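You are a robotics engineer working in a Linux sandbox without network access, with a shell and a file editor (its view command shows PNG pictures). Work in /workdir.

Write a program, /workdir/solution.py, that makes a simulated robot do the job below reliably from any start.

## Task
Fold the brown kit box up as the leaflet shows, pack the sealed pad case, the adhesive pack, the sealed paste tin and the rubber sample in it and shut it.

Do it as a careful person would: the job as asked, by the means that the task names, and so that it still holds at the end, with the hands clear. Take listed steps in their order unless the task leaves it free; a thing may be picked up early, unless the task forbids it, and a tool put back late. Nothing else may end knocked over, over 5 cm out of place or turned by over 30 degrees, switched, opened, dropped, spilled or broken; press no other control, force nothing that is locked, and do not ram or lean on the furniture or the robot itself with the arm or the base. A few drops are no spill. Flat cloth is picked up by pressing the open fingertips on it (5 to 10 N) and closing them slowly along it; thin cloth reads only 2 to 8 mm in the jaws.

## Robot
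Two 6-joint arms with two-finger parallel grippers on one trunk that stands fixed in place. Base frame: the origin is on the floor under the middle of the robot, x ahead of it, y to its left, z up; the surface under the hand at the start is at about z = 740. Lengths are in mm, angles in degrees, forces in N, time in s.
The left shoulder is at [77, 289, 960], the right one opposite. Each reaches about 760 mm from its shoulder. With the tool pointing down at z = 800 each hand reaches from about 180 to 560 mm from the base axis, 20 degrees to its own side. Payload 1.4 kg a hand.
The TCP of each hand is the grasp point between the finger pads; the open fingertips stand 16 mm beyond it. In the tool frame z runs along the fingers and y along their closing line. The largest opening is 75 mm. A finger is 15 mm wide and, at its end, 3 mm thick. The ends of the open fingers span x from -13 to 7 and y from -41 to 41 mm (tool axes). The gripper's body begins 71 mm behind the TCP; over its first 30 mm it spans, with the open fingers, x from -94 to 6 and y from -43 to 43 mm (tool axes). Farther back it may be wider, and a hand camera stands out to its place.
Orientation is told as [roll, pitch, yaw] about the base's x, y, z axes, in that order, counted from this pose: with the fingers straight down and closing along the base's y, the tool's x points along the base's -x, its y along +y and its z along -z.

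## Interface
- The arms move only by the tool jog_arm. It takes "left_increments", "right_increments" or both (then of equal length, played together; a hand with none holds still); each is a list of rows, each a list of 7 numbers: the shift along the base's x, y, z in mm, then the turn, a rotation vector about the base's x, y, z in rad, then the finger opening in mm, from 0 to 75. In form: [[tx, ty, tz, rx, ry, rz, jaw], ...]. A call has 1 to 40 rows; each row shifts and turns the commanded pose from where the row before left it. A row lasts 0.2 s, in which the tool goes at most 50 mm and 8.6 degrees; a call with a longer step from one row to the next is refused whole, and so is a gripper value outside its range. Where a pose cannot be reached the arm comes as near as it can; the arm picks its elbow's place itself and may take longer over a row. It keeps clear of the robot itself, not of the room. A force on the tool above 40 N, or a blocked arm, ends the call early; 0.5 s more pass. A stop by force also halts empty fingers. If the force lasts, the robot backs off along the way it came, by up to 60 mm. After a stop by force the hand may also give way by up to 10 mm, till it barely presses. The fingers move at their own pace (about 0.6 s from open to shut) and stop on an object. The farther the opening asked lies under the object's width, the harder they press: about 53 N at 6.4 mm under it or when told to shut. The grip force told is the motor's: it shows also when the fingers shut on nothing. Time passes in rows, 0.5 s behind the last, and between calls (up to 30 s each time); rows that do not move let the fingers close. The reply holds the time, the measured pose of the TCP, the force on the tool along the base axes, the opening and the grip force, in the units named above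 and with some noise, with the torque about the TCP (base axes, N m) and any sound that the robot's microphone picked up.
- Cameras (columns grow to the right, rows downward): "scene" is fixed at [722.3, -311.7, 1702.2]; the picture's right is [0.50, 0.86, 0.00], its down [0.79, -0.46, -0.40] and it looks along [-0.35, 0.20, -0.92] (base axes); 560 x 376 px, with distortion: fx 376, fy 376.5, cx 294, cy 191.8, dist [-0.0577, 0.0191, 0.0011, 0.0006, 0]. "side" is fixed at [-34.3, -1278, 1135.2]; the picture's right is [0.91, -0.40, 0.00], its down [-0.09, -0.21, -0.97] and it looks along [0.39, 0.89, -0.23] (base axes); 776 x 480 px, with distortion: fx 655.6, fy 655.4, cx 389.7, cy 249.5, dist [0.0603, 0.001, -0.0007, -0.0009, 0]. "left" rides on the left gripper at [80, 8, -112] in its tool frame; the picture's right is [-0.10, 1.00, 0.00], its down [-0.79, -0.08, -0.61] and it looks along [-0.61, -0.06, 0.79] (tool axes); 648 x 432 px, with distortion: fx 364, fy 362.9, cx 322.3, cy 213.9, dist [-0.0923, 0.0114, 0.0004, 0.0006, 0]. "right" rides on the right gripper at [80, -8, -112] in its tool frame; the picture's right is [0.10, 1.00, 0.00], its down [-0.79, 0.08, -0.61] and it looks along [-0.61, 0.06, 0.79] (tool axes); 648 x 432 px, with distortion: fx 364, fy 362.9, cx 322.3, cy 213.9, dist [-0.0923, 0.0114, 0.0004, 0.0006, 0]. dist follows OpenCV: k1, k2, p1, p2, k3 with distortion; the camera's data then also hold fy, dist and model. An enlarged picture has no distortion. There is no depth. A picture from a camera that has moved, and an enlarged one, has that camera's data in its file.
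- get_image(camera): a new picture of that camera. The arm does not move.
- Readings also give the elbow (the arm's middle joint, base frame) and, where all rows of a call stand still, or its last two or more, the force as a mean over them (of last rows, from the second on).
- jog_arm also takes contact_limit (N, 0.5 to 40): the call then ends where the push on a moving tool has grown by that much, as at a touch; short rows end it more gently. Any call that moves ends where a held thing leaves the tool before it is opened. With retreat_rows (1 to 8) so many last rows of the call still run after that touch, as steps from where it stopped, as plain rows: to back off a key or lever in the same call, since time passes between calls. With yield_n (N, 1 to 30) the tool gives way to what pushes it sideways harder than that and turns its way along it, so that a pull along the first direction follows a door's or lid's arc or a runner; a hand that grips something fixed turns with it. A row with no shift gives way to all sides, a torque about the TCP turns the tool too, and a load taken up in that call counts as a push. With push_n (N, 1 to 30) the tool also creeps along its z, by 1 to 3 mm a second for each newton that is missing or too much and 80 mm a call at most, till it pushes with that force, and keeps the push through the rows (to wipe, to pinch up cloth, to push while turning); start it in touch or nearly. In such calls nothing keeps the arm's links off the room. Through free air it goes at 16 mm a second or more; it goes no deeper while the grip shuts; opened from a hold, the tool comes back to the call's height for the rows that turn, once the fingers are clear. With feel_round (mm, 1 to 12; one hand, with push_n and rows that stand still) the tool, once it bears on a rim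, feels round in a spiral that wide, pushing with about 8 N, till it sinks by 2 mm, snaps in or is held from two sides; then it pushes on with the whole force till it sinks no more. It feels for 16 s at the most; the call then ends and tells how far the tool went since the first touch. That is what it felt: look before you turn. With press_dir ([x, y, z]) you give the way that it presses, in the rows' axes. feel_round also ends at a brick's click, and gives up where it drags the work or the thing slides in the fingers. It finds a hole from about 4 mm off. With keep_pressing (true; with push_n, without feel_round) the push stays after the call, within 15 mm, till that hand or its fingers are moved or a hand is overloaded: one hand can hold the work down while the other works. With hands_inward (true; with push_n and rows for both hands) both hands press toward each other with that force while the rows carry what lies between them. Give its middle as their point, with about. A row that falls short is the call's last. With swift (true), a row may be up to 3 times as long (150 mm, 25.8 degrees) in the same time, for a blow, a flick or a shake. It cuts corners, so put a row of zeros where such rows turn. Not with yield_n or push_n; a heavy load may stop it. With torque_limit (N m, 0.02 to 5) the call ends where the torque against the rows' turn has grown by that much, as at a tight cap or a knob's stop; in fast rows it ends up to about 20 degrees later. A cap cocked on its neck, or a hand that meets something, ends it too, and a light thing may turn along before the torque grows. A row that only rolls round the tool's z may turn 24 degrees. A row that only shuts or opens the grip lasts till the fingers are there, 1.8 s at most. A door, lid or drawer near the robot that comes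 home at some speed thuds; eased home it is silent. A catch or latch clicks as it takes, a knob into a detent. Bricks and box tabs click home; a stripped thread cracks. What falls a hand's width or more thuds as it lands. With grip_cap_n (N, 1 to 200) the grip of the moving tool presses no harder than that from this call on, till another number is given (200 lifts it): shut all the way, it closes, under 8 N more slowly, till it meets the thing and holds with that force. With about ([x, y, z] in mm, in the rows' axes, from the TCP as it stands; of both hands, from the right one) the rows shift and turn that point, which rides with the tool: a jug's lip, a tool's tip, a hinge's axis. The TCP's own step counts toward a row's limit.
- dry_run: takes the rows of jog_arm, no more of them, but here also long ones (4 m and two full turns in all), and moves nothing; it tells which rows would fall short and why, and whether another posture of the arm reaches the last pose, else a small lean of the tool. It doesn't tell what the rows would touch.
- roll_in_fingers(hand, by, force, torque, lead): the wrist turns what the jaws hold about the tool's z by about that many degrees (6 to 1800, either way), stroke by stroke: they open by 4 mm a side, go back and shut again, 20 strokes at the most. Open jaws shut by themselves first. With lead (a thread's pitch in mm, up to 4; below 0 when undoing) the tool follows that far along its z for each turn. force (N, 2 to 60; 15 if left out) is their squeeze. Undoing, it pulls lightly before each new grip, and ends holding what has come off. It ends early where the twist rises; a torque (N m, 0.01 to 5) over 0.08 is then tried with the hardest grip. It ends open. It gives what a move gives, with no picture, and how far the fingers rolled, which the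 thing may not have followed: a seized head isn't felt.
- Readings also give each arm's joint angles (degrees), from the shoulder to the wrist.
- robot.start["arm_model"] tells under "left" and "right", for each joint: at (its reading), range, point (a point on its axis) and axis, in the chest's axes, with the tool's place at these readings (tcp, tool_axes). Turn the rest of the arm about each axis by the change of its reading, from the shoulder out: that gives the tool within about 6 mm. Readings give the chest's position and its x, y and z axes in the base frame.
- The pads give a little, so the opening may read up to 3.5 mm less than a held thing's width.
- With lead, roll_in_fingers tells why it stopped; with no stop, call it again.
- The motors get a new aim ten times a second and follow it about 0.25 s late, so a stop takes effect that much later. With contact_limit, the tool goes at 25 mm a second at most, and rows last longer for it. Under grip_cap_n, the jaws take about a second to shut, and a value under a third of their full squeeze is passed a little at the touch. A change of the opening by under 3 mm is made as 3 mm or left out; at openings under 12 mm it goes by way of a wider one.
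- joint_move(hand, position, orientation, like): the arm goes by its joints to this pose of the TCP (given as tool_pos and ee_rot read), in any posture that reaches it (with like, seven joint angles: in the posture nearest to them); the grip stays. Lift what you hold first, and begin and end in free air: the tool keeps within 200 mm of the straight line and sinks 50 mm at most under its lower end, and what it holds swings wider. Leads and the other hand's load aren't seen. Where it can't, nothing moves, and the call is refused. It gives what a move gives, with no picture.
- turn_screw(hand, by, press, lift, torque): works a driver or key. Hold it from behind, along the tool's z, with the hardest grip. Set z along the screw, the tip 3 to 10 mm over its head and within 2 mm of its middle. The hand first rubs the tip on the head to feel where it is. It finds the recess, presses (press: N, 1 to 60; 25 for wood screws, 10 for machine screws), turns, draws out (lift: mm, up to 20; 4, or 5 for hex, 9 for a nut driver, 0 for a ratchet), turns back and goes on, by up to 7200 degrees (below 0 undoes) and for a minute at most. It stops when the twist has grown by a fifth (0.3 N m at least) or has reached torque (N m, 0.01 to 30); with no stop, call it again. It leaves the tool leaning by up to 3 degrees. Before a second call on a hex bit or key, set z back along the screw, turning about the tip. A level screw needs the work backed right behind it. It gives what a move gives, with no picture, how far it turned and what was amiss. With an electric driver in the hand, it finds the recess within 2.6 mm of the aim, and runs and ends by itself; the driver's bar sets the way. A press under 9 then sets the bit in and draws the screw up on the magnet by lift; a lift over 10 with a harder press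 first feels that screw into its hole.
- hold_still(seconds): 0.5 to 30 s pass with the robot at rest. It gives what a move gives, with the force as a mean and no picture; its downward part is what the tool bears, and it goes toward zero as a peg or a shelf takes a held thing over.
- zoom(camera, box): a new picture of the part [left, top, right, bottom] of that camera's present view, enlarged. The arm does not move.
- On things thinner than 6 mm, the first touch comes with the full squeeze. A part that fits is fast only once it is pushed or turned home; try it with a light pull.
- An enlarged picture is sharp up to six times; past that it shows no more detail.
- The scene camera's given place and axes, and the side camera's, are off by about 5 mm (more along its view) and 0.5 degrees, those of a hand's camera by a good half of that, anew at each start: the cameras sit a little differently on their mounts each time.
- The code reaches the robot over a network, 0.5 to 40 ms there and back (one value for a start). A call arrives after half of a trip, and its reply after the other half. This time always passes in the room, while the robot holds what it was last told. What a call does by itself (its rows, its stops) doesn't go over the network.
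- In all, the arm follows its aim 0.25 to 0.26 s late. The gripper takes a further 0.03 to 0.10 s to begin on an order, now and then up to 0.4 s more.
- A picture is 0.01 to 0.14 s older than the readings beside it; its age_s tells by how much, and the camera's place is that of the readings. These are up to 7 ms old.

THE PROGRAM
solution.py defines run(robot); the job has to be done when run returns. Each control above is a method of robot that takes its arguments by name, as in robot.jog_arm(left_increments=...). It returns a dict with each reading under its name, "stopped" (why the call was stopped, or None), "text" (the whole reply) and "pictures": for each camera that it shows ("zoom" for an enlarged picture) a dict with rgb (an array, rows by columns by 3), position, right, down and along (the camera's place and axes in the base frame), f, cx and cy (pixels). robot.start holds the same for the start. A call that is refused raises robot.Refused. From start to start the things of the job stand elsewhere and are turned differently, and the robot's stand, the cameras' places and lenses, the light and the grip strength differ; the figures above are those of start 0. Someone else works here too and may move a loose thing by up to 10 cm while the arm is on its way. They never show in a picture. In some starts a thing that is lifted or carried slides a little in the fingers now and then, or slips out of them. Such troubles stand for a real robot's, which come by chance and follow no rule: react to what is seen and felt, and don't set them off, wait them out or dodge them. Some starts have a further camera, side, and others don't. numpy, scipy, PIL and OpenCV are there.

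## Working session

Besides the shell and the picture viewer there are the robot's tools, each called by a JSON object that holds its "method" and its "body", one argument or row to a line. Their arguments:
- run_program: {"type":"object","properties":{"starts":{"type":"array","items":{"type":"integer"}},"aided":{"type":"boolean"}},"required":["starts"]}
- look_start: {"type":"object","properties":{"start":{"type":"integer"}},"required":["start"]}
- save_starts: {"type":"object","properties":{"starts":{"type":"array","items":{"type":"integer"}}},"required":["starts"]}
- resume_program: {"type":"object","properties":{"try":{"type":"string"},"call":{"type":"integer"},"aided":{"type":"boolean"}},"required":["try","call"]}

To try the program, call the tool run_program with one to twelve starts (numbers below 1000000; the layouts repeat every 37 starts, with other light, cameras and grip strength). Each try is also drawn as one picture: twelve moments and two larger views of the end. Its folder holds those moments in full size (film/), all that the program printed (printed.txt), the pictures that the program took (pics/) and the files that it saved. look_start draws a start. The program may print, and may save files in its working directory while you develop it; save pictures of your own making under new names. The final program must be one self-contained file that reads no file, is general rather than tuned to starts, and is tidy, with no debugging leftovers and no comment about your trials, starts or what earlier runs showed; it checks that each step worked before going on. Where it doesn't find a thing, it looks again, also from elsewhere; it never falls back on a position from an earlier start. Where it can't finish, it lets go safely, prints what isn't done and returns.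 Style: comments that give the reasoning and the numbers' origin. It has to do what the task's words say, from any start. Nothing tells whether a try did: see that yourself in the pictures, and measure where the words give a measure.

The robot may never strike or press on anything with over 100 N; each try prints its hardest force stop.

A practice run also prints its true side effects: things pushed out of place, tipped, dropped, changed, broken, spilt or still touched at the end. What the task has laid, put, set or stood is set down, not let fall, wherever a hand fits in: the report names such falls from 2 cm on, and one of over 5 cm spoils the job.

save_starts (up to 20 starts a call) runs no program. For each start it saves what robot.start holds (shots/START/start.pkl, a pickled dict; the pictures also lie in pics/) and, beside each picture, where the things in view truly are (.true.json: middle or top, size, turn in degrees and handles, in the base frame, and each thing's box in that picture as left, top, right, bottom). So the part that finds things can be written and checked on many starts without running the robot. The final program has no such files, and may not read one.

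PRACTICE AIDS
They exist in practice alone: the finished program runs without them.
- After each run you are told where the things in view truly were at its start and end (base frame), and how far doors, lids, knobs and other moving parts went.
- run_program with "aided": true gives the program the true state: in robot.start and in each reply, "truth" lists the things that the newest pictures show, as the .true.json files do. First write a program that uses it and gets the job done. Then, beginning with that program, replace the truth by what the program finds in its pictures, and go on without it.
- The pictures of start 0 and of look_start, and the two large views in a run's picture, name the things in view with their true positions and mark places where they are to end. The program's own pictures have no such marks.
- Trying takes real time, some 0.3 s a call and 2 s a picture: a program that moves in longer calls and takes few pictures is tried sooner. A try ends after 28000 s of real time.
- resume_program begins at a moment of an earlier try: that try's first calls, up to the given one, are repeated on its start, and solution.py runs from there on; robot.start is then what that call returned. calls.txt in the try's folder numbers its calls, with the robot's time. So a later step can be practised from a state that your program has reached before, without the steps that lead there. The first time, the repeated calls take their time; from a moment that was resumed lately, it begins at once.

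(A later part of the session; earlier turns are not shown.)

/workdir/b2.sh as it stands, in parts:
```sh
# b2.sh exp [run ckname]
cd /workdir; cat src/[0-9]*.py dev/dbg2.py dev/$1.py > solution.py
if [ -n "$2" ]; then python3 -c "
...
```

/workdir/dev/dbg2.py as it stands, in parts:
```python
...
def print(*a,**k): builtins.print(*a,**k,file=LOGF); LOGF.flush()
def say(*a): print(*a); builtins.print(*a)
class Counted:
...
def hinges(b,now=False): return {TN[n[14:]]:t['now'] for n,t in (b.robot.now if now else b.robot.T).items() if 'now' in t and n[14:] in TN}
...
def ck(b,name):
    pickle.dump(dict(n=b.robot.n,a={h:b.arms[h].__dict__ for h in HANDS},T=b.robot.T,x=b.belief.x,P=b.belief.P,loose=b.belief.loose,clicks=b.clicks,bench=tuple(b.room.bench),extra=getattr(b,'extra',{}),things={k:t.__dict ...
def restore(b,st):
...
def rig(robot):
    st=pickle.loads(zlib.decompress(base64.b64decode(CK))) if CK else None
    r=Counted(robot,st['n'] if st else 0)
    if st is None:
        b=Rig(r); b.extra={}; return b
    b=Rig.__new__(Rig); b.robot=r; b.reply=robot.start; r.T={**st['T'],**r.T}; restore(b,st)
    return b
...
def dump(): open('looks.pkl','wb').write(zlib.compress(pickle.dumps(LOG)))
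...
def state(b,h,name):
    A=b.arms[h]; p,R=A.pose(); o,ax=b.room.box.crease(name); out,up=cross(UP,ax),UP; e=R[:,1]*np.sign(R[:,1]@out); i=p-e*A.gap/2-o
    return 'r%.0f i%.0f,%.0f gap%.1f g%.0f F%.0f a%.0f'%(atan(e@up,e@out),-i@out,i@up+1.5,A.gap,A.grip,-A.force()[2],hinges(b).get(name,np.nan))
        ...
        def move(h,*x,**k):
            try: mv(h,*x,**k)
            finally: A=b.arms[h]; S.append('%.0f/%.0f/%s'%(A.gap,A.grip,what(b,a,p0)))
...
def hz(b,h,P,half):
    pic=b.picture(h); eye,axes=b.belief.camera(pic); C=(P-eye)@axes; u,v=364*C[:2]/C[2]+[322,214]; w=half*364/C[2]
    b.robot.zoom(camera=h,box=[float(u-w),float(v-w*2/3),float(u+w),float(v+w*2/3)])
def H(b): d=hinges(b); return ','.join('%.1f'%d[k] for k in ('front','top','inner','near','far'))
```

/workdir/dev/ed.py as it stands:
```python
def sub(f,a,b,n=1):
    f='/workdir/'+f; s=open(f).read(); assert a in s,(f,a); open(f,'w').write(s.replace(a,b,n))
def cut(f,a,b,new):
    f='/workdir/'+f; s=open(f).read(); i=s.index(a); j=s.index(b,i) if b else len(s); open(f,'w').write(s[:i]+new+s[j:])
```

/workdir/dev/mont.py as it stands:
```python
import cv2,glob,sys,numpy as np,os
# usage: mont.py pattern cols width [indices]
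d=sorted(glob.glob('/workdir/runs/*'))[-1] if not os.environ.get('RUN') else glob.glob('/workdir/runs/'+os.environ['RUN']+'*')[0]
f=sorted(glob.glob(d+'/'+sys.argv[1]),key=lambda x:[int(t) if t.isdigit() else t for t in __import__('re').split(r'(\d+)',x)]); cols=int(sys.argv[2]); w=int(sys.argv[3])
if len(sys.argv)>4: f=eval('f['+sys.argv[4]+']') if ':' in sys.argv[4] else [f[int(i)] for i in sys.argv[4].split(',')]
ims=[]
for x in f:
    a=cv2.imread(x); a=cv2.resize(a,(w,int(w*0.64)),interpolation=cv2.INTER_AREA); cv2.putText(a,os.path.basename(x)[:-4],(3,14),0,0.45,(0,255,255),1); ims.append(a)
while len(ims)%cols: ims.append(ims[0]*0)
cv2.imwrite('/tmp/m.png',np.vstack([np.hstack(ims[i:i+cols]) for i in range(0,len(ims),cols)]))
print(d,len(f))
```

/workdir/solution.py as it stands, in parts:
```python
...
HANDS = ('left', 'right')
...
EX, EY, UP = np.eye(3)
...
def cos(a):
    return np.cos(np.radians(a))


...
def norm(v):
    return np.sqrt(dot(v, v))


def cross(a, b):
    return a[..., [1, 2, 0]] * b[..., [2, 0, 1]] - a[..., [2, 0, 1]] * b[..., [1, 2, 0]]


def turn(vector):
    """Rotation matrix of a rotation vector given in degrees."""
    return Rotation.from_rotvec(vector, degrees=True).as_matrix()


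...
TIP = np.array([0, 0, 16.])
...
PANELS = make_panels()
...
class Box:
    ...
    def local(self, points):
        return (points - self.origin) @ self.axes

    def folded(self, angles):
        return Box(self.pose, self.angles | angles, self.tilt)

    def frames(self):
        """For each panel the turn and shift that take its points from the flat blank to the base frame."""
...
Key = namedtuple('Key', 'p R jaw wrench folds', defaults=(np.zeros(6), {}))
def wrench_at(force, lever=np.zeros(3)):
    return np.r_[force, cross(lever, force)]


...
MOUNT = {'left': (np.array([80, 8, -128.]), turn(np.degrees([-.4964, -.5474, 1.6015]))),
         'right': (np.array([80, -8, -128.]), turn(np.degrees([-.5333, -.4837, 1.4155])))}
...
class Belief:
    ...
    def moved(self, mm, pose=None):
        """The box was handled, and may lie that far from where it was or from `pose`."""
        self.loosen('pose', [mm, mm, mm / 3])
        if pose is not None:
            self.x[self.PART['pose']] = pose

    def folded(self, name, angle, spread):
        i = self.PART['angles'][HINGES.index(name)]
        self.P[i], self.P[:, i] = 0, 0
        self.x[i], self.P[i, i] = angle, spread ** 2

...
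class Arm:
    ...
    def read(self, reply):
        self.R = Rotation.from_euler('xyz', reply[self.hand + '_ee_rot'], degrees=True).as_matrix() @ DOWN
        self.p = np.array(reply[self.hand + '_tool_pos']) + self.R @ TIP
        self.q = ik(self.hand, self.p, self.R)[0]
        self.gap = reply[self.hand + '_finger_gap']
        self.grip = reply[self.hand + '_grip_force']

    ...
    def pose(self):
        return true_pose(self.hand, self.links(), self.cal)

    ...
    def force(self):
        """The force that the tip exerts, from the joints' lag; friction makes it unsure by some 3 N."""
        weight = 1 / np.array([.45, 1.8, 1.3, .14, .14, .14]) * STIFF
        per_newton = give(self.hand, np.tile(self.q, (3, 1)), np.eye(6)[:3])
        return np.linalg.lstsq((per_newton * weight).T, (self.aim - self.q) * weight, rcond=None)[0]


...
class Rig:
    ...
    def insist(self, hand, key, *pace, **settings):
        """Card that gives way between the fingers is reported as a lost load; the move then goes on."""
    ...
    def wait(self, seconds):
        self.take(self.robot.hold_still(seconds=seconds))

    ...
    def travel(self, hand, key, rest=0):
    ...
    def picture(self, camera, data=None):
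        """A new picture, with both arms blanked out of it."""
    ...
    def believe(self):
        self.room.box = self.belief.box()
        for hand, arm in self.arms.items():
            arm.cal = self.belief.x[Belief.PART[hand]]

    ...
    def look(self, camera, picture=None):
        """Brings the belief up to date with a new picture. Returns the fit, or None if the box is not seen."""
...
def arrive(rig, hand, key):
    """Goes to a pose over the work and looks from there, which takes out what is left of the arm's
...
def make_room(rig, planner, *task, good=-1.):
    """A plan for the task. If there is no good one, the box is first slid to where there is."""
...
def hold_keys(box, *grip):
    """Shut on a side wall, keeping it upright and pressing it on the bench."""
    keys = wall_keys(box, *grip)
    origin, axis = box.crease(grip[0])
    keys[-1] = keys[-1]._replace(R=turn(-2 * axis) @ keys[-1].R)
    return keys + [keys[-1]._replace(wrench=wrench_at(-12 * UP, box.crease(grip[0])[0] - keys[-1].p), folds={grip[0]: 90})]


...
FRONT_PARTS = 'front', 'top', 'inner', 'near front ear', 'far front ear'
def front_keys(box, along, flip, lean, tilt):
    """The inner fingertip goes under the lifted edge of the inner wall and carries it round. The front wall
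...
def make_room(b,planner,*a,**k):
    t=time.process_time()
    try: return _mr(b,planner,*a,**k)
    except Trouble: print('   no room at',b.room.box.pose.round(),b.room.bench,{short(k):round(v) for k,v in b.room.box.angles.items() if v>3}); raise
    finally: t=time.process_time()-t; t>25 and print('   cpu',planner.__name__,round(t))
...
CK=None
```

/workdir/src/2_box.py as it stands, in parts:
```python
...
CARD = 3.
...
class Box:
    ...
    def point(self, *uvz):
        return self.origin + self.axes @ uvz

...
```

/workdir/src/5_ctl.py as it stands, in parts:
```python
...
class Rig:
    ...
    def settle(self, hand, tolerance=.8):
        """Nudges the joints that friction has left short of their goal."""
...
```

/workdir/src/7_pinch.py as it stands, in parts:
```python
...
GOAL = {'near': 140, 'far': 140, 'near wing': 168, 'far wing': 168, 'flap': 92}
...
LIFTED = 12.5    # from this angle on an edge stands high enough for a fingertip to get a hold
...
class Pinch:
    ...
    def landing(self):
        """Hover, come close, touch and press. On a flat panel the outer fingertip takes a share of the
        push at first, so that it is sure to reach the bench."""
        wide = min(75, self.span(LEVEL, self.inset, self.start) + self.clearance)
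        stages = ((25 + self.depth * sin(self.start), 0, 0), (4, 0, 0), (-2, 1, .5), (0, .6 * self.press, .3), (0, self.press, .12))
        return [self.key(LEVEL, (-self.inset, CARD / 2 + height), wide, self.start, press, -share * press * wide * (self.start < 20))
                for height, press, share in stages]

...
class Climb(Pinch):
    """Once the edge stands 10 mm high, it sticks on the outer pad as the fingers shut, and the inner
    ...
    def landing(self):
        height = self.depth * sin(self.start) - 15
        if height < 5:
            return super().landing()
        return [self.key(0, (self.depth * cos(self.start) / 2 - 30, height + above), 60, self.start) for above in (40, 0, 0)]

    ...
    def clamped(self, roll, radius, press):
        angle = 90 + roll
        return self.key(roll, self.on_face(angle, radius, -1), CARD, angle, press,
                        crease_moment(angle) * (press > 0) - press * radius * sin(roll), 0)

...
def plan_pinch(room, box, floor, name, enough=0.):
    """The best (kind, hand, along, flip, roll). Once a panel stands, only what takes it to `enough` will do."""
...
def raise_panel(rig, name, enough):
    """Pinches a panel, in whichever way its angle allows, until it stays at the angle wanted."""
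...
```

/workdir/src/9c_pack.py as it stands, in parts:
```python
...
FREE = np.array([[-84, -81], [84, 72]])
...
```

```bash
cd /workdir; mkdir -p old/src_0700; cp src/*.py old/src_0700/
cat > b3.sh <<'E'
# b3.sh exp run:ck ...   embeds several checkpoints; the harness picks the one that matches the resumed moment
cd /workdir; cat src/[0-9]*.py dev/dbg2.py dev/$1.py > solution.py; shift
python3 - "$@" >> solution.py <<'P'
import zlib,base64,glob,sys
L=[base64.b64encode(zlib.compress(open(sorted(glob.glob('runs/%s*'%a.split(':')[0]),key=len)[0]+'/ck_%s.pkl'%a.split(':')[1],'rb').read())).decode() for a in sys.argv[1:]]
print('CK=%r'%(L or None))
P
python3 -c "import ast;ast.parse(open('solution.py').read())"
E
python3 - <<'E'
exec(open('/workdir/dev/ed.py').read())
sub('dev/dbg2.py',"""    st=pickle.loads(zlib.decompress(base64.b64decode(CK))) if CK else None
""","""    sts=[pickle.loads(zlib.decompress(base64.b64decode(c))) for c in ([CK] if isinstance(CK,str) else CK or [])]
    def off(st):
        if 't' in st and 'time_s' in robot.start: return abs(st['t']-robot.start['time_s'])/3
        pics=robot.start.get('pictures',{})
        return min([norm(np.array(pics[h]['position'])-st['a'][h]['p']-st['a'][h]['R']@MOUNT[h][0]) for h in HANDS if h in pics] or [99]) if 'left_tool_pos' not in robot.start else sum(norm(np.array(robot.start[h+'_tool_pos'])-st['a'][h]['p']+st['a'][h]['R']@TIP) for h in HANDS)
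    st=min(sts,key=off) if sts else None
    if len(sts)>1: print('ck off',[round(off(s),1) for s in sts])
""")
sub('dev/dbg2.py',"pickle.dump(dict(n=b.robot.n,","pickle.dump(dict(n=b.robot.n,t=b.robot.t,")
E
cat > dev/k1.py <<'E'

class Chain:
    def __init__(self, box, along, flip, lean):
        self.box, self.along, self.flip, self.lean = box, along, flip, lean
    def key(self, front, top, inner, radius, roll, gap, force, outward=0., inward=0., off=0.):
        box = self.box; u, v = box.axes[:, 0], box.axes[:, 1]
        folds = {'front': front, 'top': top, 'inner': inner}
        R, t = box.folded(folds).frames()['inner']
        tip = t + R @ [self.along, PANELS['inner'].pivot[1] + radius, -off]
        turned = turn(-roll * u) @ turn(self.lean * v)
        y, z = turned @ v, -turned @ UP
        gap = (88 - box.local(tip)[1]) / cos(roll) if gap is None else gap
        return Key(tip + gap / 2 * y, np.stack([self.flip * cross(y, z), self.flip * y, z], 1), gap,
                   wrench_at(R @ [0, outward, force], -gap / 2 * y) + wrench_at(-inward * v, gap / 2 * y), folds)
    def place(self, arm, folds):
        p, R = arm.pose(); R2, t = self.box.folded(folds).frames()['inner']
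        _, r, d = (p - self.flip * arm.gap / 2 * R[:, 1] - t) @ R2
        return r - PANELS['inner'].pivot[1], -d
def rep(b,c,k,tag=''):
    A=b.arms['left']; d=hinges(b); r,o=c.place(A,{n:d[n] for n in FRONT_PARTS[:3]}); r2,o2=c.place(A,k.folds); p,R=A.pose(); t=c.box.local(p-A.gap/2*R[:,1])
    print(tag,H(b),'true r%.0f o%.0f | plan r%.0f lag%.1f | d%.0f z%.1f gap%.1f g%.0f F'%(r,o,r2,o2,86.5-t[1],t[2],A.gap,A.grip),(A.force()@c.box.axes).round(),'st%.0f'%norm(A.sent[0]-A.p))
def bear(b,c,row,most,tol=2.):
    row=list(row)
    while True:
        k=c.key(*row); b.insist('left',k,6,rest=2); rep(b,c,k,'%s'%row)
        if c.place(b.arms['left'],k.folds)[1]<tol or row[6]>=most: return
        row[6]+=2.5
def run(robot):
    b=rig(robot); room=b.room; left=b.arms['left']
    try:
        if not b.extra.get('held'):
            grip,pin,press=make_room(b,plan_front,'front wall'); print(grip,pin,press,room.box.pose)
            arrive(b,'right',hold_keys(room.box,*pin)[0]); hold=hold_keys(room.box,*pin)
            b.move('right',hold[1:2]); b.move('right',hold[2:4],4,rest=3); b.move('right',hold[4:])
            b.belief.folded(pin[0],89,2); b.belief.moved(3); b.believe()
            b.travel('left',front_keys(room.box,*grip)[0],1); b.look('left'); b.move('left',[left.key()])
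            b.extra['held']=grip,pin,press,[tuple(k) for k in hold]; ck(b,'held')
        grip,pin,press,hold=b.extra['held']; hold=[Key(*k) for k in hold]
        keys=front_keys(room.box,*grip); c=Chain(room.box,*grip[:3])
        for k in keys[1:8]:
            b.insist('left',k,6,rest=2); rep(b,c,k)
        for row,most in (((89,45,4,12,42,22,8,0,0,1.5),14),((89,65,6,12,40,None,12,0,1,1.5),19),((89,85,8,10,30,None,16,0,1.5,1.5),23),((89,102,10,10,22,None,19,0,1.5,1.5),24)): bear(b,c,row,most)
        b.wait(5)
        for row,most in (((89,78,6,10,22,None,3,0,4,1.5),0),((89,74,8,35,25,None,1,1.5,4,1.5),0),((89,85,25,35,20,None,7,0,2,1.5),16),((89,82,50,35,5,None,7,3,5,1.5),14),((89,82,75,32,0,None,6,3,8),0),((89,85,95,30,0,None,6,3,9),0)): bear(b,c,row,most,4)
        k=left.key()
        for jaw,w in ((6,wrench_at(-1*c.box.axes[:,1]-10*UP)),(9.5,np.zeros(6)),(13,np.zeros(6)),(35,np.zeros(6))):
            k=k._replace(jaw=jaw,wrench=w,folds=dict(front=90,top=90,inner=90)); b.insist('left',k,6,rest=3); rep(b,c,k,'jaw %s'%jaw)
        b.move('left',[k._replace(p=k.p+60*UP)]); b.picture('left'); say(H(b),b.clicks)
    except Exception: say(traceback.format_exc()[-500:])
E
sh b3.sh k1 092_start33:3 092_start16:3 092_start5:3 092_start10:3 092_start21:3; ls -la solution.py; grep -n "227\|226" runs/092_start33/calls.txt | head -3
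```

```text
-rw-r--r-- 1 agent agent 240356 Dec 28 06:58 solution.py
139:139 227.0 s jog_arm
140:140 227.7 s jog_arm
226:226 425.1 s jog_arm
```

{"method": "resume_program", "body": {
  "try": "092_start33",
  "call": 227,
  "aided": true
}}

```text
start 33: the program ran to its end; ended at 461 s after 21 calls; force stops 1, the hardest at 40 N; side effects: kit box front is still touched; kit box inner is still touched; kit box left side is still touched; picture: runs/093_start33/film.png
truly, at the start (base frame, mm): brown kit box middle [395.0, -208.0, 741.0], turned 160.0 degrees; sealed pad case middle [507.0, 35.0, 749.0], turned 76.0 degrees; brown kit box inside top [395.0, -210.0, 743.0], turned 160.0 degrees; adhesive pack middle [636.0, 83.0, 750.0], turned -141.0 degrees; sealed paste tin middle [348.0, 70.0, 749.0], turned -6.0 degrees; rubber sample middle [280.0, 130.0, 749.0], turned 110.0 degrees; brown kit box right side middle [284.0, -168.0, 741.0], turned to -0.0 degrees (shut 90.0, open 0.0); brown kit box front wall middle [434.0, -102.0, 741.0], turned to -0.0 degrees (shut 90.0, open 0.0); brown kit box right front ear middle [323.0, -62.0, 741.0], turned to -0.0 degrees (shut 90.0, open 0.0); brown kit box wall top middle [445.0, -74.0, 741.0], turned to -0.0 degrees (shut 90.0, open 0.0); brown kit box back wall middle [357.0, -315.0, 741.0], turned to -0.0 degrees (shut 90.0, open 0.0); brown kit box inner wall middle [455.0, -46.0, 741.0], turned to -0.0 degrees (shut 90.0, open 0.0); brown kit box right back ear middle [246.0, -273.0, 741.0], turned to 0.0 degrees (shut 90.0, open 0.0); brown kit box left side middle [506.0, -249.0, 741.0], turned to 0.0 degrees (shut 90.0, open 0.0); brown kit box left front ear middle [545.0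, -143.0, 741.0], turned to -0.0 degrees (shut 90.0, open 0.0); brown kit box left back ear middle [468.0, -354.0, 741.0], turned to 0.0 degrees (shut 90.0, open 0.0)
truly, at the end (base frame, mm): brown kit box middle [376.0, -194.0, 741.0], turned 175.0 degrees; sealed pad case middle [507.0, 35.0, 749.0], turned 76.0 degrees; brown kit box inside top [376.0, -196.0, 743.0], turned 175.0 degrees; adhesive pack middle [636.0, 83.0, 750.0], turned -141.0 degrees; sealed paste tin middle [348.0, 70.0, 749.0], turned -6.0 degrees; rubber sample middle [280.0, 130.0, 749.0], turned 110.0 degrees; brown kit box left side middle [468.0, -203.0, 768.0], turned to 88.2 degrees (shut 90.0, open 0.0); brown kit box wall top middle [384.0, -109.0, 795.0], turned to 83.7 degrees (shut 90.0, open 0.0); brown kit box inner wall middle [381.0, -138.0, 796.0], turned to 7.9 degrees (shut 90.0, open 0.0); brown kit box right front ear middle [321.0, -108.0, 769.0], turned to 95.5 degrees (shut 90.0, open 0.0); brown kit box front wall middle [384.0, -107.0, 768.0], turned to 87.6 degrees (shut 90.0, open 0.0); brown kit box left back ear middle [431.0, -283.0, 769.0], turned to 89.3 degrees (shut 90.0, open 0.0); brown kit box left front ear middle [447.0, -117.0, 769.0], turned to 90.6 degrees (shut 90.0, open 0.0); brown kit box right side middle [284.0, -185.0, 768.0], turned to 87.8 degrees (shut 90.0, open 0.0); brown kit box back wall middle [365.0, -307.0, 741.0], turned to 0.0 degrees (shut 90.0, open 0.0); brown kit box right back ear middle [305.0, -272.0, 769.0], turned to 88.3 degrees (shut 90.0, open 0.0)
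truly, parts that move: brown kit box right side turns from 90 (shut) to 0 (open) degrees: -0 at the start, -0 to 135.9 on the way, 87.8 at the end; brown kit box front wall turns from 90 (shut) to 0 (open) degrees: -0 at the start, -0.2 to 91.1 on the way, 87.6 at the end; brown kit box right front ear turns from 90 (shut) to 0 (open) degrees: -0 at the start, -1.9 to 147.8 on the way, 95.5 at the end; brown kit box wall top turns from 90 (shut) to 0 (open) degrees: -0 at the start, -0.1 to 83.7 on the way, 83.7 at the end; brown kit box back wall turns from 90 (shut) to 0 (open) degrees: -0 at the start, -0.8 to 7.2 on the way, 0 at the end; brown kit box inner wall turns from 90 (shut) to 0 (open) degrees: -0 at the start, -0.1 to 14.7 on the way, 7.9 at the end; brown kit box right back ear turns from 90 (shut) to 0 (open) degrees: 0 at the start, -2 to 164.8 on the way, 88.3 at the end; brown kit box left side turns from 90 (shut) to 0 (open) degrees: 0 at the start, 0 to 139.9 on the way, 88.2 at the end
   self.send(hand, arm.rows(links, path.jaw, path.wrench), rest, others, **settings)
    ~~~~~~~~~^^^^^^^^^^^^^^^^^^^^^^^^^^^^^^^^^^^^^^^^^^^^^^^^^^^^^^^^^^^^^^^^^^^^^^^^
  File "solution.py", line 2288, in _s
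    try: _send(b,h,*a,**k)
         ~~~~~^^^^^^^^^^^^
  File "solution.py", line 922, in send
    raise Stopped(f"{hand} hand: {self.reply['stopped'] or short[0]}")
<run_path>.Stopped: left hand: stopped in row 5 (left hand): the arm was blocked; the commanded pose is now the measured one
```

```bash
cd /workdir; cat runs/093_start33/log.txt | cut -c1-200 | head -30
```

```text
ck off [np.float64(1.4), np.float64(210.3), np.float64(241.8), np.float64(208.1), np.float64(100.2)]
(-30, 1, -15, 42) ('far', 0, 1, 0) (74, 20, 20, -90, 18) [ 373.  -188.9   -6.2]
CK held 236 t438
 0.5,17.5,0.4,79.5,86.9 true r60 o12 | plan r60 lag11.7 | d-121 z10.6 gap0.0 g38 F [ 2. -3. -3.] st7
 0.2,17.8,0.5,79.5,86.9 true r44 o10 | plan r44 lag9.8 | d-105 z7.3 gap0.0 g38 F [ 2. -4. -3.] st8
 9.9,37.7,9.0,79.5,87.3 true r6 o2 | plan r9 lag-14.8 | d-63 z19.0 gap0.0 g38 F [ 2. -5. -3.] st13
 15.1,37.1,8.3,79.5,89.6 true r11 o-4 | plan r12 lag-10.5 | d-59 z31.8 gap0.0 g38 F [-0. -3. -1.] st28
 33.7,27.7,3.8,79.5,90.0 true r14 o-5 | plan r15 lag-10.1 | d-50 z50.9 gap0.0 g38 F [-1. -3.  0.] st35
 56.3,27.3,3.7,79.5,87.2 true r14 o-3 | plan r14 lag-4.8 | d-29 z66.1 gap0.0 g38 F [-0. -4. -1.] st31
 84.5,26.9,3.6,78.7,87.2 true r12 o-3 | plan r12 lag-2.5 | d4 z71.0 gap15.2 g0 F [ 1. -4. -4.] st8
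[89, 45, 4, 12, 42, 22, 8, 0, 0, 1.5] 90.5,34.4,5.4,78.7,87.1 true r14 o-4 | plan r15 lag-1.8 | d15 z69.5 gap22.4 g0 F [ 1. -6. -8.] st24
[89, 65, 6, 12, 40, None, 12, 0, 1, 1.5] 90.8,42.5,10.3,79.1,87.1 true r14 o-5 | plan r15 lag1.3 | d18 z65.3 gap22.8 g2 F [  1.  -7. -16.] st69
[89, 85, 8, 10, 30, None, 16, 0, 1.5, 1.5] 91.1,46.9,13.3,80.1,87.1 true r12 o-6 | plan r12 lag4.8 | d18 z61.1 gap20.4 g4 F [  2.  -5. -25.] st116
[89, 85, 8, 10, 30, None, 18.5, 0, 1.5, 1.5] 90.5,71.5,10.9,85.0,87.3 true r12 o-5 | plan r14 lag-1.8 | d19 z54.4 gap20.8 g6 F [  1.  -1. -22.] st130
left hand: stopped in row 5 (left hand): the arm was blocked; the commanded pose is now the measured one
   self.send(hand, arm.rows(links, path.jaw, path.wrench), rest, others, **settings)
    ~~~~~~~~~^^^^^^^^^^^^^^^^^^^^^^^^^^^^^^^^^^^^^^^^^^^^^^^^^^^^^^^^^^^^^^^^^^^^^^^^
  File "solution.py", line 2288, in _s
    try: _send(b,h,*a,**k)
         ~~~~~^^^^^^^^^^^^
  File "solution.py", line 922, in send
    raise Stopped(f"{hand} hand: {self.reply['stopped'] or short[0]}")
<run_path>.Stopped: left hand: stopped in row 5 (left hand): the arm was blocked; the commanded pose is now the measured one
```

```bash
cd /workdir; for s in 33 10 21 16 5 0; do echo == $s; grep -m3 "^==" runs/092_start$s/log.txt | tail -n 2 | cut -c1-200;  awk '/CK 2/{exit} 1' runs/092_start$s/log.txt | grep "^Climb\|^Lift\|^shift\|no room" | sed 's/|.*=>/=>/' ; done
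```

```text
== 33
== raise the side walls near=79 far=81 [ 381. -199.  -18.] [ 384. -201.  -18.]
== fold the ears in top=18 near=80 nfe=84 nbe=88 far=82 ffe=84 fbe=89 [ 373. -189.   -6.] [ 378. -191.   -6.]
Lift far ('right', 0, -1, 40) => 15 d 2 0 0 t74
Climb far ('right', 0, -1, 50) => 23 d -10 3 2 t93
Climb far ('right', 0, -1, 50) => 82 d 4 0 0 t124
Lift near ('right', 60, 1, 40) => 11 d -2 2 0 t147
Lift near ('right', 0, 1, 40) => 13 d -2 1 0 t173
Lift near ('right', 60, 1, 40) => 13 d 1 0 0 t196
Lift near ('right', 60, 1, 40) => 26 d -2 1 0 t214
Climb near ('right', -60, 1, 46) => 79 d -2 0 0 t244
== 10
== raise the side walls near=81 far=80 [ 408. -177.   -0.] [ 410. -177.    0.]
== fold the ears in top=17 near=81 nfe=84 nbe=93 far=82 ffe=86 fbe=90 [ 405. -168.   -0.] [ 406. -168.    0.]
Lift far ('right', 60, 1, 40) => 14 d -1 0 -1 t73
Climb far ('right', 0, 1, 50) => 82 d 4 2 0 t106
Lift near ('right', 0, 1, 40) => 15 d -1 1 1 t131
Climb near ('right', -60, -1, 40) => 75 d -1 1 0 t164
shift [ 408. -173.    0.] ('near', 0, 1, 0) => 75 d -25 -2 4 t179
Climb near ('right', -60, -1, 46) => 81 d -1 -1 0 t213
== 21
== raise the side walls near=80 far=81 [ 356. -209.    0.] [ 359. -210.    0.]
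== fold the ears in top=16 near=80 nfe=83 nbe=91 far=82 ffe=85 fbe=90 [ 423. -205.   -3.] [ 425. -207.   -4.]
Lift far ('right', 60, 1, 40) => 16 d -3 1 -1 t74
Climb far ('right', 0, 1, 50) => 82 d 5 2 1 t108
Lift near ('right', 0, 1, 40) => 6 d -2 1 0 t133
Lift near ('right', 0, 1, 40) => 23 d -2 0 0 t158
Climb near ('right', 0, 1, 34) => 23 d 0 0 0 t173
Climb near ('right', 0, 1, 34) => 40 d 24 -2 -1 t192
Climb near ('right', 0, -1, 34) => 71 d 0 0 0 t224
shift [ 360. -209.    0.] ('far', 0, 1, 0) => 82 d -94 29 11 t240
Climb near ('right', 0, -1, 46) => 80 d -1 -2 0 t271
== 16
== raise the side walls near=82 far=81 [ 359. -180.    0.] [ 361. -177.    0.]
== fold the ears in top=16 near=82 nfe=84 nbe=91 far=82 ffe=78 fbe=91 [ 400. -211.    9.] [ 401. -210.    9.]
Lift far ('right', 0, 1, 40) => 5 d -2 0 -1 t74
Lift far ('right', 0, 1, 40) => 22 d 2 0 0 t96
Climb far ('right', 0, 1, 50) => 82 d 3 1 0 t130
shift [ 419. -175.    0.] ('far', 0, 1, 0) => 82 d 21 21 1 t144
Lift near ('right', 0, 1, 40) => 14 d -1 0 0 t171
Lift near ('right', 0, 1, 40) => 25 d -2 1 0 t194
Climb near ('right', -60, -1, 40) => 74 d 0 -3 0 t228
shift [ 359. -178.    0.] ('far', 0, 1, 0) => 82 d -58 1 0 t242
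Climb near ('right', -60, -1, 50) => 82 d 1 -4 0 t271
== 5
== raise the side walls near=79 far=81 [ 382. -191.  -14.] [ 386. -192.  -14.]
== fold the ears in top=14 near=78 nfe=84 nbe=88 far=82 ffe=85 fbe=90 [ 383. -160.   -0.] [ 385. -163.    0.]
Lift far ('right', 0, -1, 40) => 12 d 1 0 0 t70
Lift far ('right', 0, -1, 40) => 11 d -9 -1 1 t92
Lift far ('right', 0, -1, 40) => 24 d 1 0 0 t117
Climb far ('right', 0, -1, 50) => 82 d 3 0 0 t150
Lift near ('right', 60, 1, 40) => 17 d -1 0 1 t171
Climb near ('right', 0, 1, 46) => 79 d -4 -1 -1 t202
== 0
== find the blank  [ 438. -175.    2.] [ 434. -173.    2.]
Lift far ('right', 60, -1, 40) => 13 d -3 -1 1 t75
Climb far ('right', 0, 1, 50) => 82 d 6 2 0 t107
Lift near ('right', 0, 1, 40) => 15 d -2 1 0 t130
Climb near ('right', 0, -1, 34) => 71 d -3 1 0 t161
   no room at [ 432. -171.    4.] Bench(edge=np.float64(309.1532004931163), back=np.float64(656.1532004931163), right=np.float64(-525.8804828801553)) {'near': 73, 'far': 82}
trouble: no room for the hands (near)
   no room at [ 438. -171.    3.] Bench(edge=np.float64(309.1532004931163), back=np.float64(656.1532004931163), right=np.float64(-525.8804828801553)) {'near': 72, 'far': 82}
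trouble: no room for the hands (near)
   no room at [ 438. -171.    3.] Bench(edge=np.float64(309.1532004931163), back=np.float64(656.1532004931163), right=np.float64(-525.8804828801553)) {'near': 72, 'far': 82}
trouble: no room for the hands (near)
STOP raise the side walls no room for the hands (near)
```

```bash
cd /workdir; python3 - <<'E'
exec(open('/workdir/dev/ed.py').read())
sub('dev/dbg2.py',"for k in ('front','top','inner','near','far'))","for k in ('front','top','inner','near','far','near front ear','far front ear'))")
s=open('dev/k1.py').read()
i=s.index("        for row,most in (((89,45"); j=s.index("    except Exception")
s=s[:i]+"""        for row in ((89,40,4,12,42,30,6,0,0,4.5),(89,50,6,12,42,30,9,0,0,4.5),(89,55,6,12,42,30,12,0,0,4.5),(89,60,8,12,40,30,15,0,0,4.5),(89,80,8,12,35,30,15,0,0,4.5)):
            bear(b,c,row,0); hz(b,'left',c.box.point(-65,82,54),32)
        say(H(b))
"""+s[j:]
open('dev/k2.py','w').write(s)
E
sh b3.sh k2 093_start33:held
```

```text
(no output)
```

{"method": "resume_program", "body": {
  "try": "093_start33",
  "call": 236,
  "aided": true
}}

```text
start 33: the program ran to its end; ended at 460 s after 22 calls; force stops 0; side effects: kit box inner is still touched; kit box left side is still touched; picture: runs/094_start33/film.png
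truly, at the start (base frame, mm): brown kit box middle [395.0, -208.0, 741.0], turned 160.0 degrees; sealed pad case middle [507.0, 35.0, 749.0], turned 76.0 degrees; brown kit box inside top [395.0, -210.0, 743.0], turned 160.0 degrees; adhesive pack middle [636.0, 83.0, 750.0], turned -141.0 degrees; sealed paste tin middle [348.0, 70.0, 749.0], turned -6.0 degrees; rubber sample middle [280.0, 130.0, 749.0], turned 110.0 degrees; brown kit box right side middle [284.0, -168.0, 741.0], turned to -0.0 degrees (shut 90.0, open 0.0); brown kit box front wall middle [434.0, -102.0, 741.0], turned to -0.0 degrees (shut 90.0, open 0.0); brown kit box right front ear middle [323.0, -62.0, 741.0], turned to -0.0 degrees (shut 90.0, open 0.0); brown kit box wall top middle [445.0, -74.0, 741.0], turned to -0.0 degrees (shut 90.0, open 0.0); brown kit box back wall middle [357.0, -315.0, 741.0], turned to -0.0 degrees (shut 90.0, open 0.0); brown kit box inner wall middle [455.0, -46.0, 741.0], turned to -0.0 degrees (shut 90.0, open 0.0); brown kit box right back ear middle [246.0, -273.0, 741.0], turned to 0.0 degrees (shut 90.0, open 0.0); brown kit box left side middle [506.0, -249.0, 741.0], turned to 0.0 degrees (shut 90.0, open 0.0); brown kit box left front ear middle [545.0, -143.0, 741.0], turned to -0.0 degrees (shut 90.0, open 0.0); brown kit box left back ear middle [468.0, -354.0, 741.0], turned to 0.0 degrees (shut 90.0, open 0.0)
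truly, at the end (base frame, mm): brown kit box middle [376.0, -194.0, 741.0], turned 174.0 degrees; sealed pad case middle [507.0, 35.0, 749.0], turned 76.0 degrees; brown kit box inside top [376.0, -196.0, 743.0], turned 174.0 degrees; adhesive pack middle [636.0, 83.0, 750.0], turned -141.0 degrees; sealed paste tin middle [348.0, 70.0, 749.0], turned -6.0 degrees; rubber sample middle [280.0, 130.0, 749.0], turned 110.0 degrees; brown kit box left side middle [468.0, -203.0, 768.0], turned to 87.3 degrees (shut 90.0, open 0.0); brown kit box wall top middle [384.0, -111.0, 797.0], turned to 45.2 degrees (shut 90.0, open 0.0); brown kit box inner wall middle [382.0, -136.0, 813.0], turned to 12.4 degrees (shut 90.0, open 0.0); brown kit box right front ear middle [316.0, -109.0, 773.0], turned to 97.6 degrees (shut 90.0, open 0.0); brown kit box front wall middle [384.0, -108.0, 768.0], turned to 90.5 degrees (shut 90.0, open 0.0); brown kit box left back ear middle [431.0, -284.0, 769.0], turned to 89.3 degrees (shut 90.0, open 0.0); brown kit box left front ear middle [447.0, -118.0, 769.0], turned to 90.4 degrees (shut 90.0, open 0.0); brown kit box right side middle [280.0, -185.0, 768.0], turned to 79.6 degrees (shut 90.0, open 0.0); brown kit box back wall middle [365.0, -307.0, 741.0], turned to 0.0 degrees (shut 90.0, open 0.0); brown kit box right back ear middle [301.0, -271.0, 773.0], turned to 88.3 degrees (shut 90.0, open 0.0)
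truly, parts that move: brown kit box right side turns from 90 (shut) to 0 (open) degrees: -0 at the start, -0 to 79.7 on the way, 79.6 at the end; brown kit box front wall turns from 90 (shut) to 0 (open) degrees: -0 at the start, -0 to 90.6 on the way, 90.5 at the end; brown kit box right front ear turns from 90 (shut) to 0 (open) degrees: -0 at the start, -0 to 97.6 on the way, 97.6 at the end; brown kit box wall top turns from 90 (shut) to 0 (open) degrees: -0 at the start, -0 to 45.2 on the way, 45.2 at the end; brown kit box back wall turns from 90 (shut) to 0 (open) degrees: -0 at the start, -0.1 to 0.8 on the way, 0 at the end; brown kit box inner wall turns from 90 (shut) to 0 (open) degrees: -0 at the start, -0 to 12.4 on the way, 12.4 at the end; brown kit box right back ear turns from 90 (shut) to 0 (open) degrees: 0 at the start, 0 to 88.3 on the way, 88.3 at the end; brown kit box left side turns from 90 (shut) to 0 (open) degrees: 0 at the start, 0 to 89.9 on the way, 87.3 at the end
90.5,45.2,12.4,79.6,87.3,97.6,90.4
```

```bash
cd /workdir; cat runs/094_start33/log.txt | cut -c1-200 | tail -n 9; RUN=094 python3 dev/mont.py 'pics/*zoom.png' 2 600
```

```text
 32.9,28.0,4.0,79.5,89.9,83.5,85.5 true r14 o-6 | plan r15 lag-9.4 | d-50 z50.5 gap0.0 g38 F [-1. -3.  0.] st35
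 56.6,27.5,3.9,79.5,87.2,83.5,85.8 true r14 o-3 | plan r15 lag-5.6 | d-28 z66.5 gap0.0 g38 F [-0. -3. -2.] st30
 84.0,26.7,3.7,78.7,87.2,88.1,89.0 true r11 o-4 | plan r11 lag-2.5 | d3 z70.0 gap15.2 g0 F [ 1. -4. -4.] st8
[89, 40, 4, 12, 42, 30, 6, 0, 0, 4.5] 90.5,25.6,3.3,78.7,87.2,93.7,90.0 true r16 o-3 | plan r16 lag0.9 | d13 z73.4 gap30.4 g0 F [ 1. -5. -6.] st16
[89, 50, 6, 12, 42, 30, 9, 0, 0, 4.5] 90.5,34.4,5.6,78.7,87.2,95.3,90.1 true r15 o-4 | plan r16 lag0.7 | d16 z70.0 gap30.4 g1 F [ 1. -5. -9.] st35
[89, 55, 6, 12, 42, 30, 12, 0, 0, 4.5] 90.5,40.5,7.8,78.7,87.2,96.5,90.2 true r15 o-4 | plan r16 lag-0.5 | d18 z67.4 gap30.8 g2 F [  1.  -6. -12.] st53
[89, 60, 8, 12, 40, 30, 15, 0, 0, 4.5] 90.6,42.0,10.0,79.0,87.2,96.9,90.3 true r14 o-5 | plan r15 lag0.1 | d18 z65.5 gap31.2 g3 F [  1.  -7. -18.] st83
[89, 80, 8, 12, 35, 30, 15, 0, 0, 4.5] 90.5,45.1,12.4,79.6,87.3,97.6,90.4 true r12 o-6 | plan r13 lag4.5 | d18 z62.4 gap31.2 g4 F [  2.  -4. -22.] st112
90.5,45.2,12.4,79.6,87.3,97.6,90.4
/workdir/runs/094_start33 5
```

View /tmp/m.png

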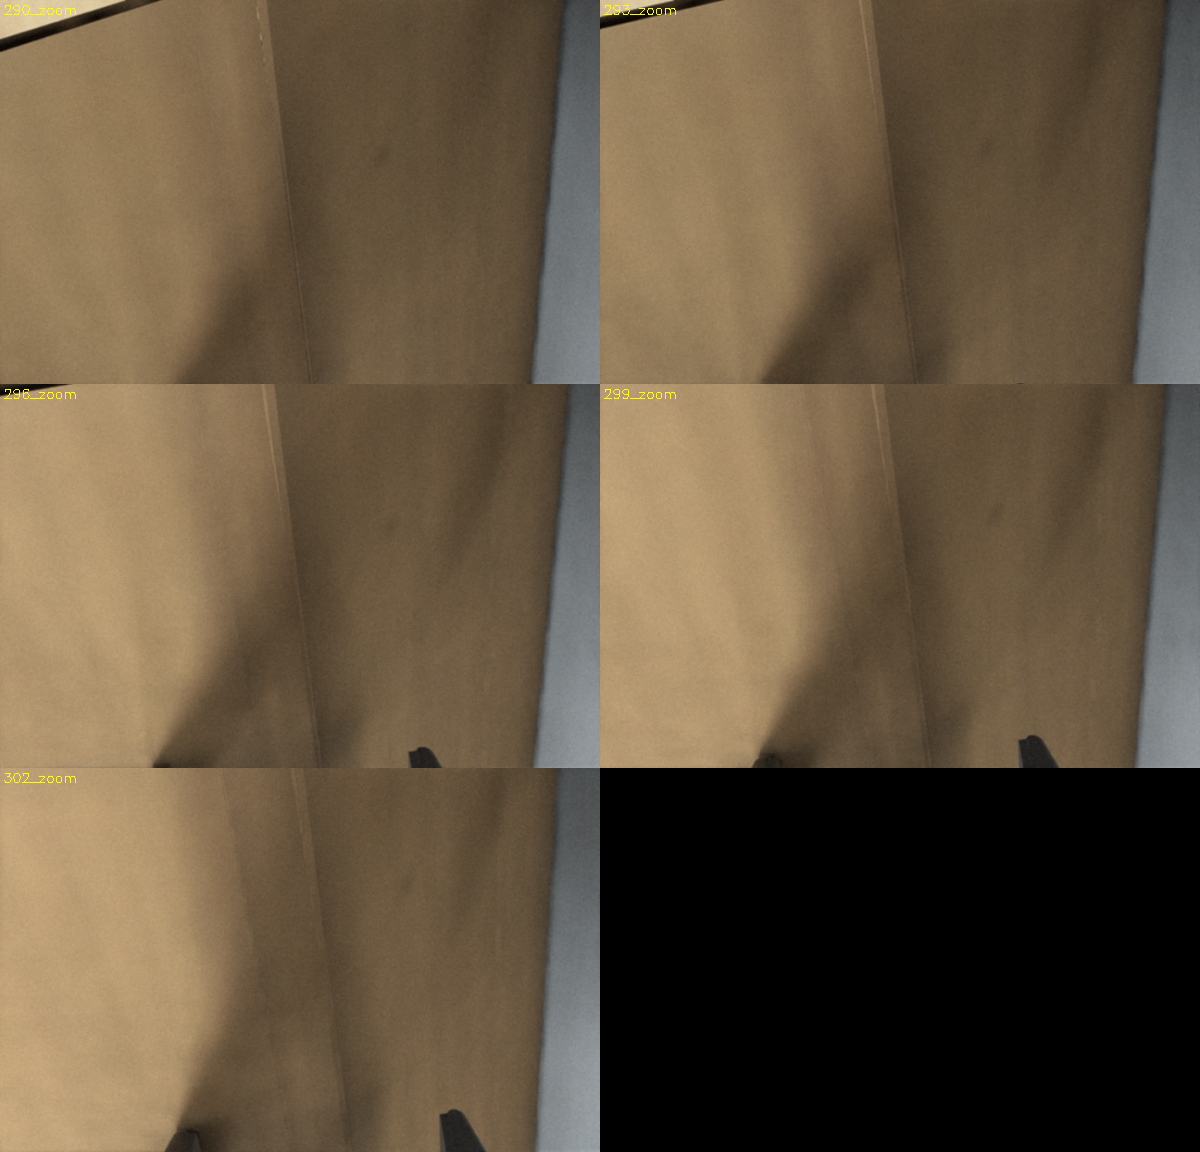

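```bash
cd /workdir
cat > dev/k3.py <<'E'
def run(robot):
    b=rig(robot); room=b.room; A=b.arms['right']
    try:
        if not b.extra.get('lifted'):
            raise_panel(b,'far',LIFTED+2); b.extra['lifted']=1; ck(b,'lifted')
        GOAL['far']=155; Climb.rolls=(65,62,58,54); plan,sc=plan_pinch(room,room.box,-99,'far'); print(plan,sc)
        kind,*grip=plan; arrive(b,'right',kind(room.box,'far',*grip).landing()[0]); a=kind(room.box,'far',*grip)
        b.move('right',a.landing()[1:2],rest=1); b.settle('right'); b.move('right',a.landing()[2:],4)
        A.jaw=0; b.move('right',[a.key(-2,(-1,CARD/2),24,a.start,a.press,jaw=0)],rest=2)
        for _ in range(2):
            radius=(A.pose()[0]-a.origin)@UP; b.move('right',[a.clamped(-2,radius,3)],8)
        radius=(A.pose()[0]-a.origin)@UP; print('radius',radius,A.gap)
        def rep(t): d=hinges(b); print(t,state(b,'right','far'),'%.1f %.1f %.1f'%(d['far'],d['far front ear'],d['far back ear']),b.robot.T['brown kit box']['centre'],b.robot.T['brown kit box left side']['centre'])
        for roll,press,extra in ((25,3,0),(46,3,0),(50,5,100),(54,8,250),(58,10,400),(62,12,550),(65,14,700)):
            if roll>a.roll: roll=a.roll
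            k=a.clamped(roll,radius,press); k=k._replace(wrench=k.wrench+np.r_[0,0,0,extra*a.axis]); b.move('right',[k],8,rest=3); rep((roll,press,extra))
        b.wait(6); rep('held'); up=a.clamped(0,radius,0); b.move('right',[a.clamped(40,radius,3),up],10); b.move('right',[Key(up.p,up.R,60)],6,rest=1); b.move('right',[Key(up.p+50*UP,up.R,60)]); rep('free')
    except Exception: say(traceback.format_exc()[-500:])
E
sh b3.sh k3 092_start33:1; grep "CK 1" runs/092_start33/log.txt
```

```text
CK 1 30 t49
```

{"method": "resume_program", "body": {
  "try": "092_start33",
  "call": 30,
  "aided": true
}}

```text
start 33: the program ran to its end; ended at 112 s after 36 calls; force stops 0; side effects: none; picture: runs/095_start33/film.png
truly, at the start (base frame, mm): brown kit box middle [395.0, -208.0, 741.0], turned 160.0 degrees; sealed pad case middle [507.0, 35.0, 749.0], turned 76.0 degrees; brown kit box inside top [395.0, -210.0, 743.0], turned 160.0 degrees; adhesive pack middle [636.0, 83.0, 750.0], turned -141.0 degrees; sealed paste tin middle [348.0, 70.0, 749.0], turned -6.0 degrees; rubber sample middle [280.0, 130.0, 749.0], turned 110.0 degrees; brown kit box right side middle [284.0, -168.0, 741.0], turned to -0.0 degrees (shut 90.0, open 0.0); brown kit box front wall middle [434.0, -102.0, 741.0], turned to -0.0 degrees (shut 90.0, open 0.0); brown kit box right front ear middle [323.0, -62.0, 741.0], turned to -0.0 degrees (shut 90.0, open 0.0); brown kit box wall top middle [445.0, -74.0, 741.0], turned to -0.0 degrees (shut 90.0, open 0.0); brown kit box back wall middle [357.0, -315.0, 741.0], turned to -0.0 degrees (shut 90.0, open 0.0); brown kit box inner wall middle [455.0, -46.0, 741.0], turned to -0.0 degrees (shut 90.0, open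 0.0); brown kit box right back ear middle [246.0, -273.0, 741.0], turned to 0.0 degrees (shut 90.0, open 0.0); brown kit box left side middle [506.0, -249.0, 741.0], turned to 0.0 degrees (shut 90.0, open 0.0); brown kit box left front ear middle [545.0, -143.0, 741.0], turned to -0.0 degrees (shut 90.0, open 0.0); brown kit box left back ear middle [468.0, -354.0, 741.0], turned to 0.0 degrees (shut 90.0, open 0.0)
truly, at the end (base frame, mm): brown kit box middle [400.0, -209.0, 742.0], turned 160.0 degrees; sealed pad case middle [507.0, 35.0, 749.0], turned 76.0 degrees; brown kit box inside top [399.0, -211.0, 743.0], turned 160.0 degrees; adhesive pack middle [636.0, 83.0, 750.0], turned -141.0 degrees; sealed paste tin middle [348.0, 70.0, 749.0], turned -6.0 degrees; rubber sample middle [280.0, 130.0, 749.0], turned 110.0 degrees; brown kit box left side middle [486.0, -241.0, 768.0], turned to 90.5 degrees (shut 90.0, open 0.0); brown kit box left back ear middle [459.0, -348.0, 768.0], turned to -24.7 degrees (shut 90.0, open 0.0); brown kit box left front ear middle [535.0, -141.0, 768.0], turned to -24.4 degrees (shut 90.0, open 0.0); brown kit box back wall middle [361.0, -316.0, 742.0], turned to -0.0 degrees (shut 90.0, open 0.0); brown kit box front wall middle [439.0, -103.0, 742.0], turned to 0.2 degrees (shut 90.0, open 0.0); brown kit box wall top middle [449.0, -75.0, 742.0], turned to -0.0 degrees (shut 90.0, open 0.0); box leaflet middle [697.0, -220.0, 873.0], turned -90.0 degrees; brown kit box inner wall middle [459.0, -47.0, 742.0], turned to -0.1 degrees (shut 90.0, open 0.0); brown kit box right side middle [289.0, -169.0, 742.0], turned to 0.2 degrees (shut 90.0, open 0.0); brown kit box left lid wing middle [424.0, -457.0, 742.0],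 turned to 0.1 degrees (shut 90.0, open 0.0)
truly, parts that move: brown kit box right side turns from 90 (shut) to 0 (open) degrees: -0 at the start, -0 to 0.2 on the way, 0.2 at the end; brown kit box front wall turns from 90 (shut) to 0 (open) degrees: -0 at the start, -0 to 0.9 on the way, 0.2 at the end; brown kit box right front ear turns from 90 (shut) to 0 (open) degrees: -0 at the start, -0 to 0.2 on the way, 0.2 at the end; brown kit box wall top turns from 90 (shut) to 0 (open) degrees: -0 at the start, -0 to -0 on the way, -0 at the end; brown kit box back wall turns from 90 (shut) to 0 (open) degrees: -0 at the start, -0 to 0.3 on the way, -0 at the end; brown kit box inner wall turns from 90 (shut) to 0 (open) degrees: -0 at the start, -0.1 to -0 on the way, -0.1 at the end; brown kit box right back ear turns from 90 (shut) to 0 (open) degrees: 0 at the start, 0 to 0.1 on the way, 0.1 at the end; brown kit box left side turns from 90 (shut) to 0 (open) degrees: 0 at the start, 0 to 153.1 on the way, 90.5 at the end
```

```bash
cd /workdir; cat runs/095_start33/log.txt | cut -c1-200
```

```text
Lift far ('right', 0, -1, 40) | 66/0/0 66/0/0 52/15/0 50/3/42 50/3/21 75/0/16 => 16 d 2 0 0 t73
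CK lifted 44 t73
(<class '<run_path>.Climb'>, 'right', 0, -1, 62) 7.0
radius 38.210767066245126 2.0
(25, 3, 0) r25 i20,37 gap2.0 g53 F1 a114 113.8 -0.0 0.1 [392.0, -208.0, 741.0] [467.0, -236.0, 766.0]
(46, 3, 0) r47 i30,28 gap2.0 g53 F3 a136 136.0 -1.7 -1.6 [395.0, -208.0, 741.0] [463.0, -233.0, 760.0]
(50, 5, 100) r50 i31,26 gap2.0 g53 F4 a140 139.6 -6.5 -6.5 [395.0, -208.0, 741.0] [462.0, -233.0, 759.0]
(54, 8, 250) r54 i34,23 gap2.0 g53 F7 a144 143.6 -14.3 -14.5 [395.0, -209.0, 741.0] [461.0, -232.0, 757.0]
(58, 10, 400) r58 i35,21 gap2.0 g53 F8 a147 147.2 -23.1 -23.3 [395.0, -209.0, 741.0] [460.0, -232.0, 756.0]
(62, 12, 550) r62 i37,18 gap2.4 g53 F10 a150 150.4 -32.5 -32.8 [395.0, -209.0, 741.0] [459.0, -232.0, 755.0]
(62, 14, 700) r62 i37,17 gap2.0 g53 F12 a152 152.1 -40.7 -41.0 [395.0, -209.0, 741.0] [459.0, -232.0, 754.0]
held r63 i37,16 gap2.0 g52 F12 a153 153.1 -47.6 -48.0 [395.0, -209.0, 741.0] [458.0, -232.0, 754.0]
free r-0 i28,87 gap60.0 g0 F-3 a90 90.5 -24.4 -24.7 [400.0, -209.0, 742.0] [486.0, -241.0, 768.0]
```

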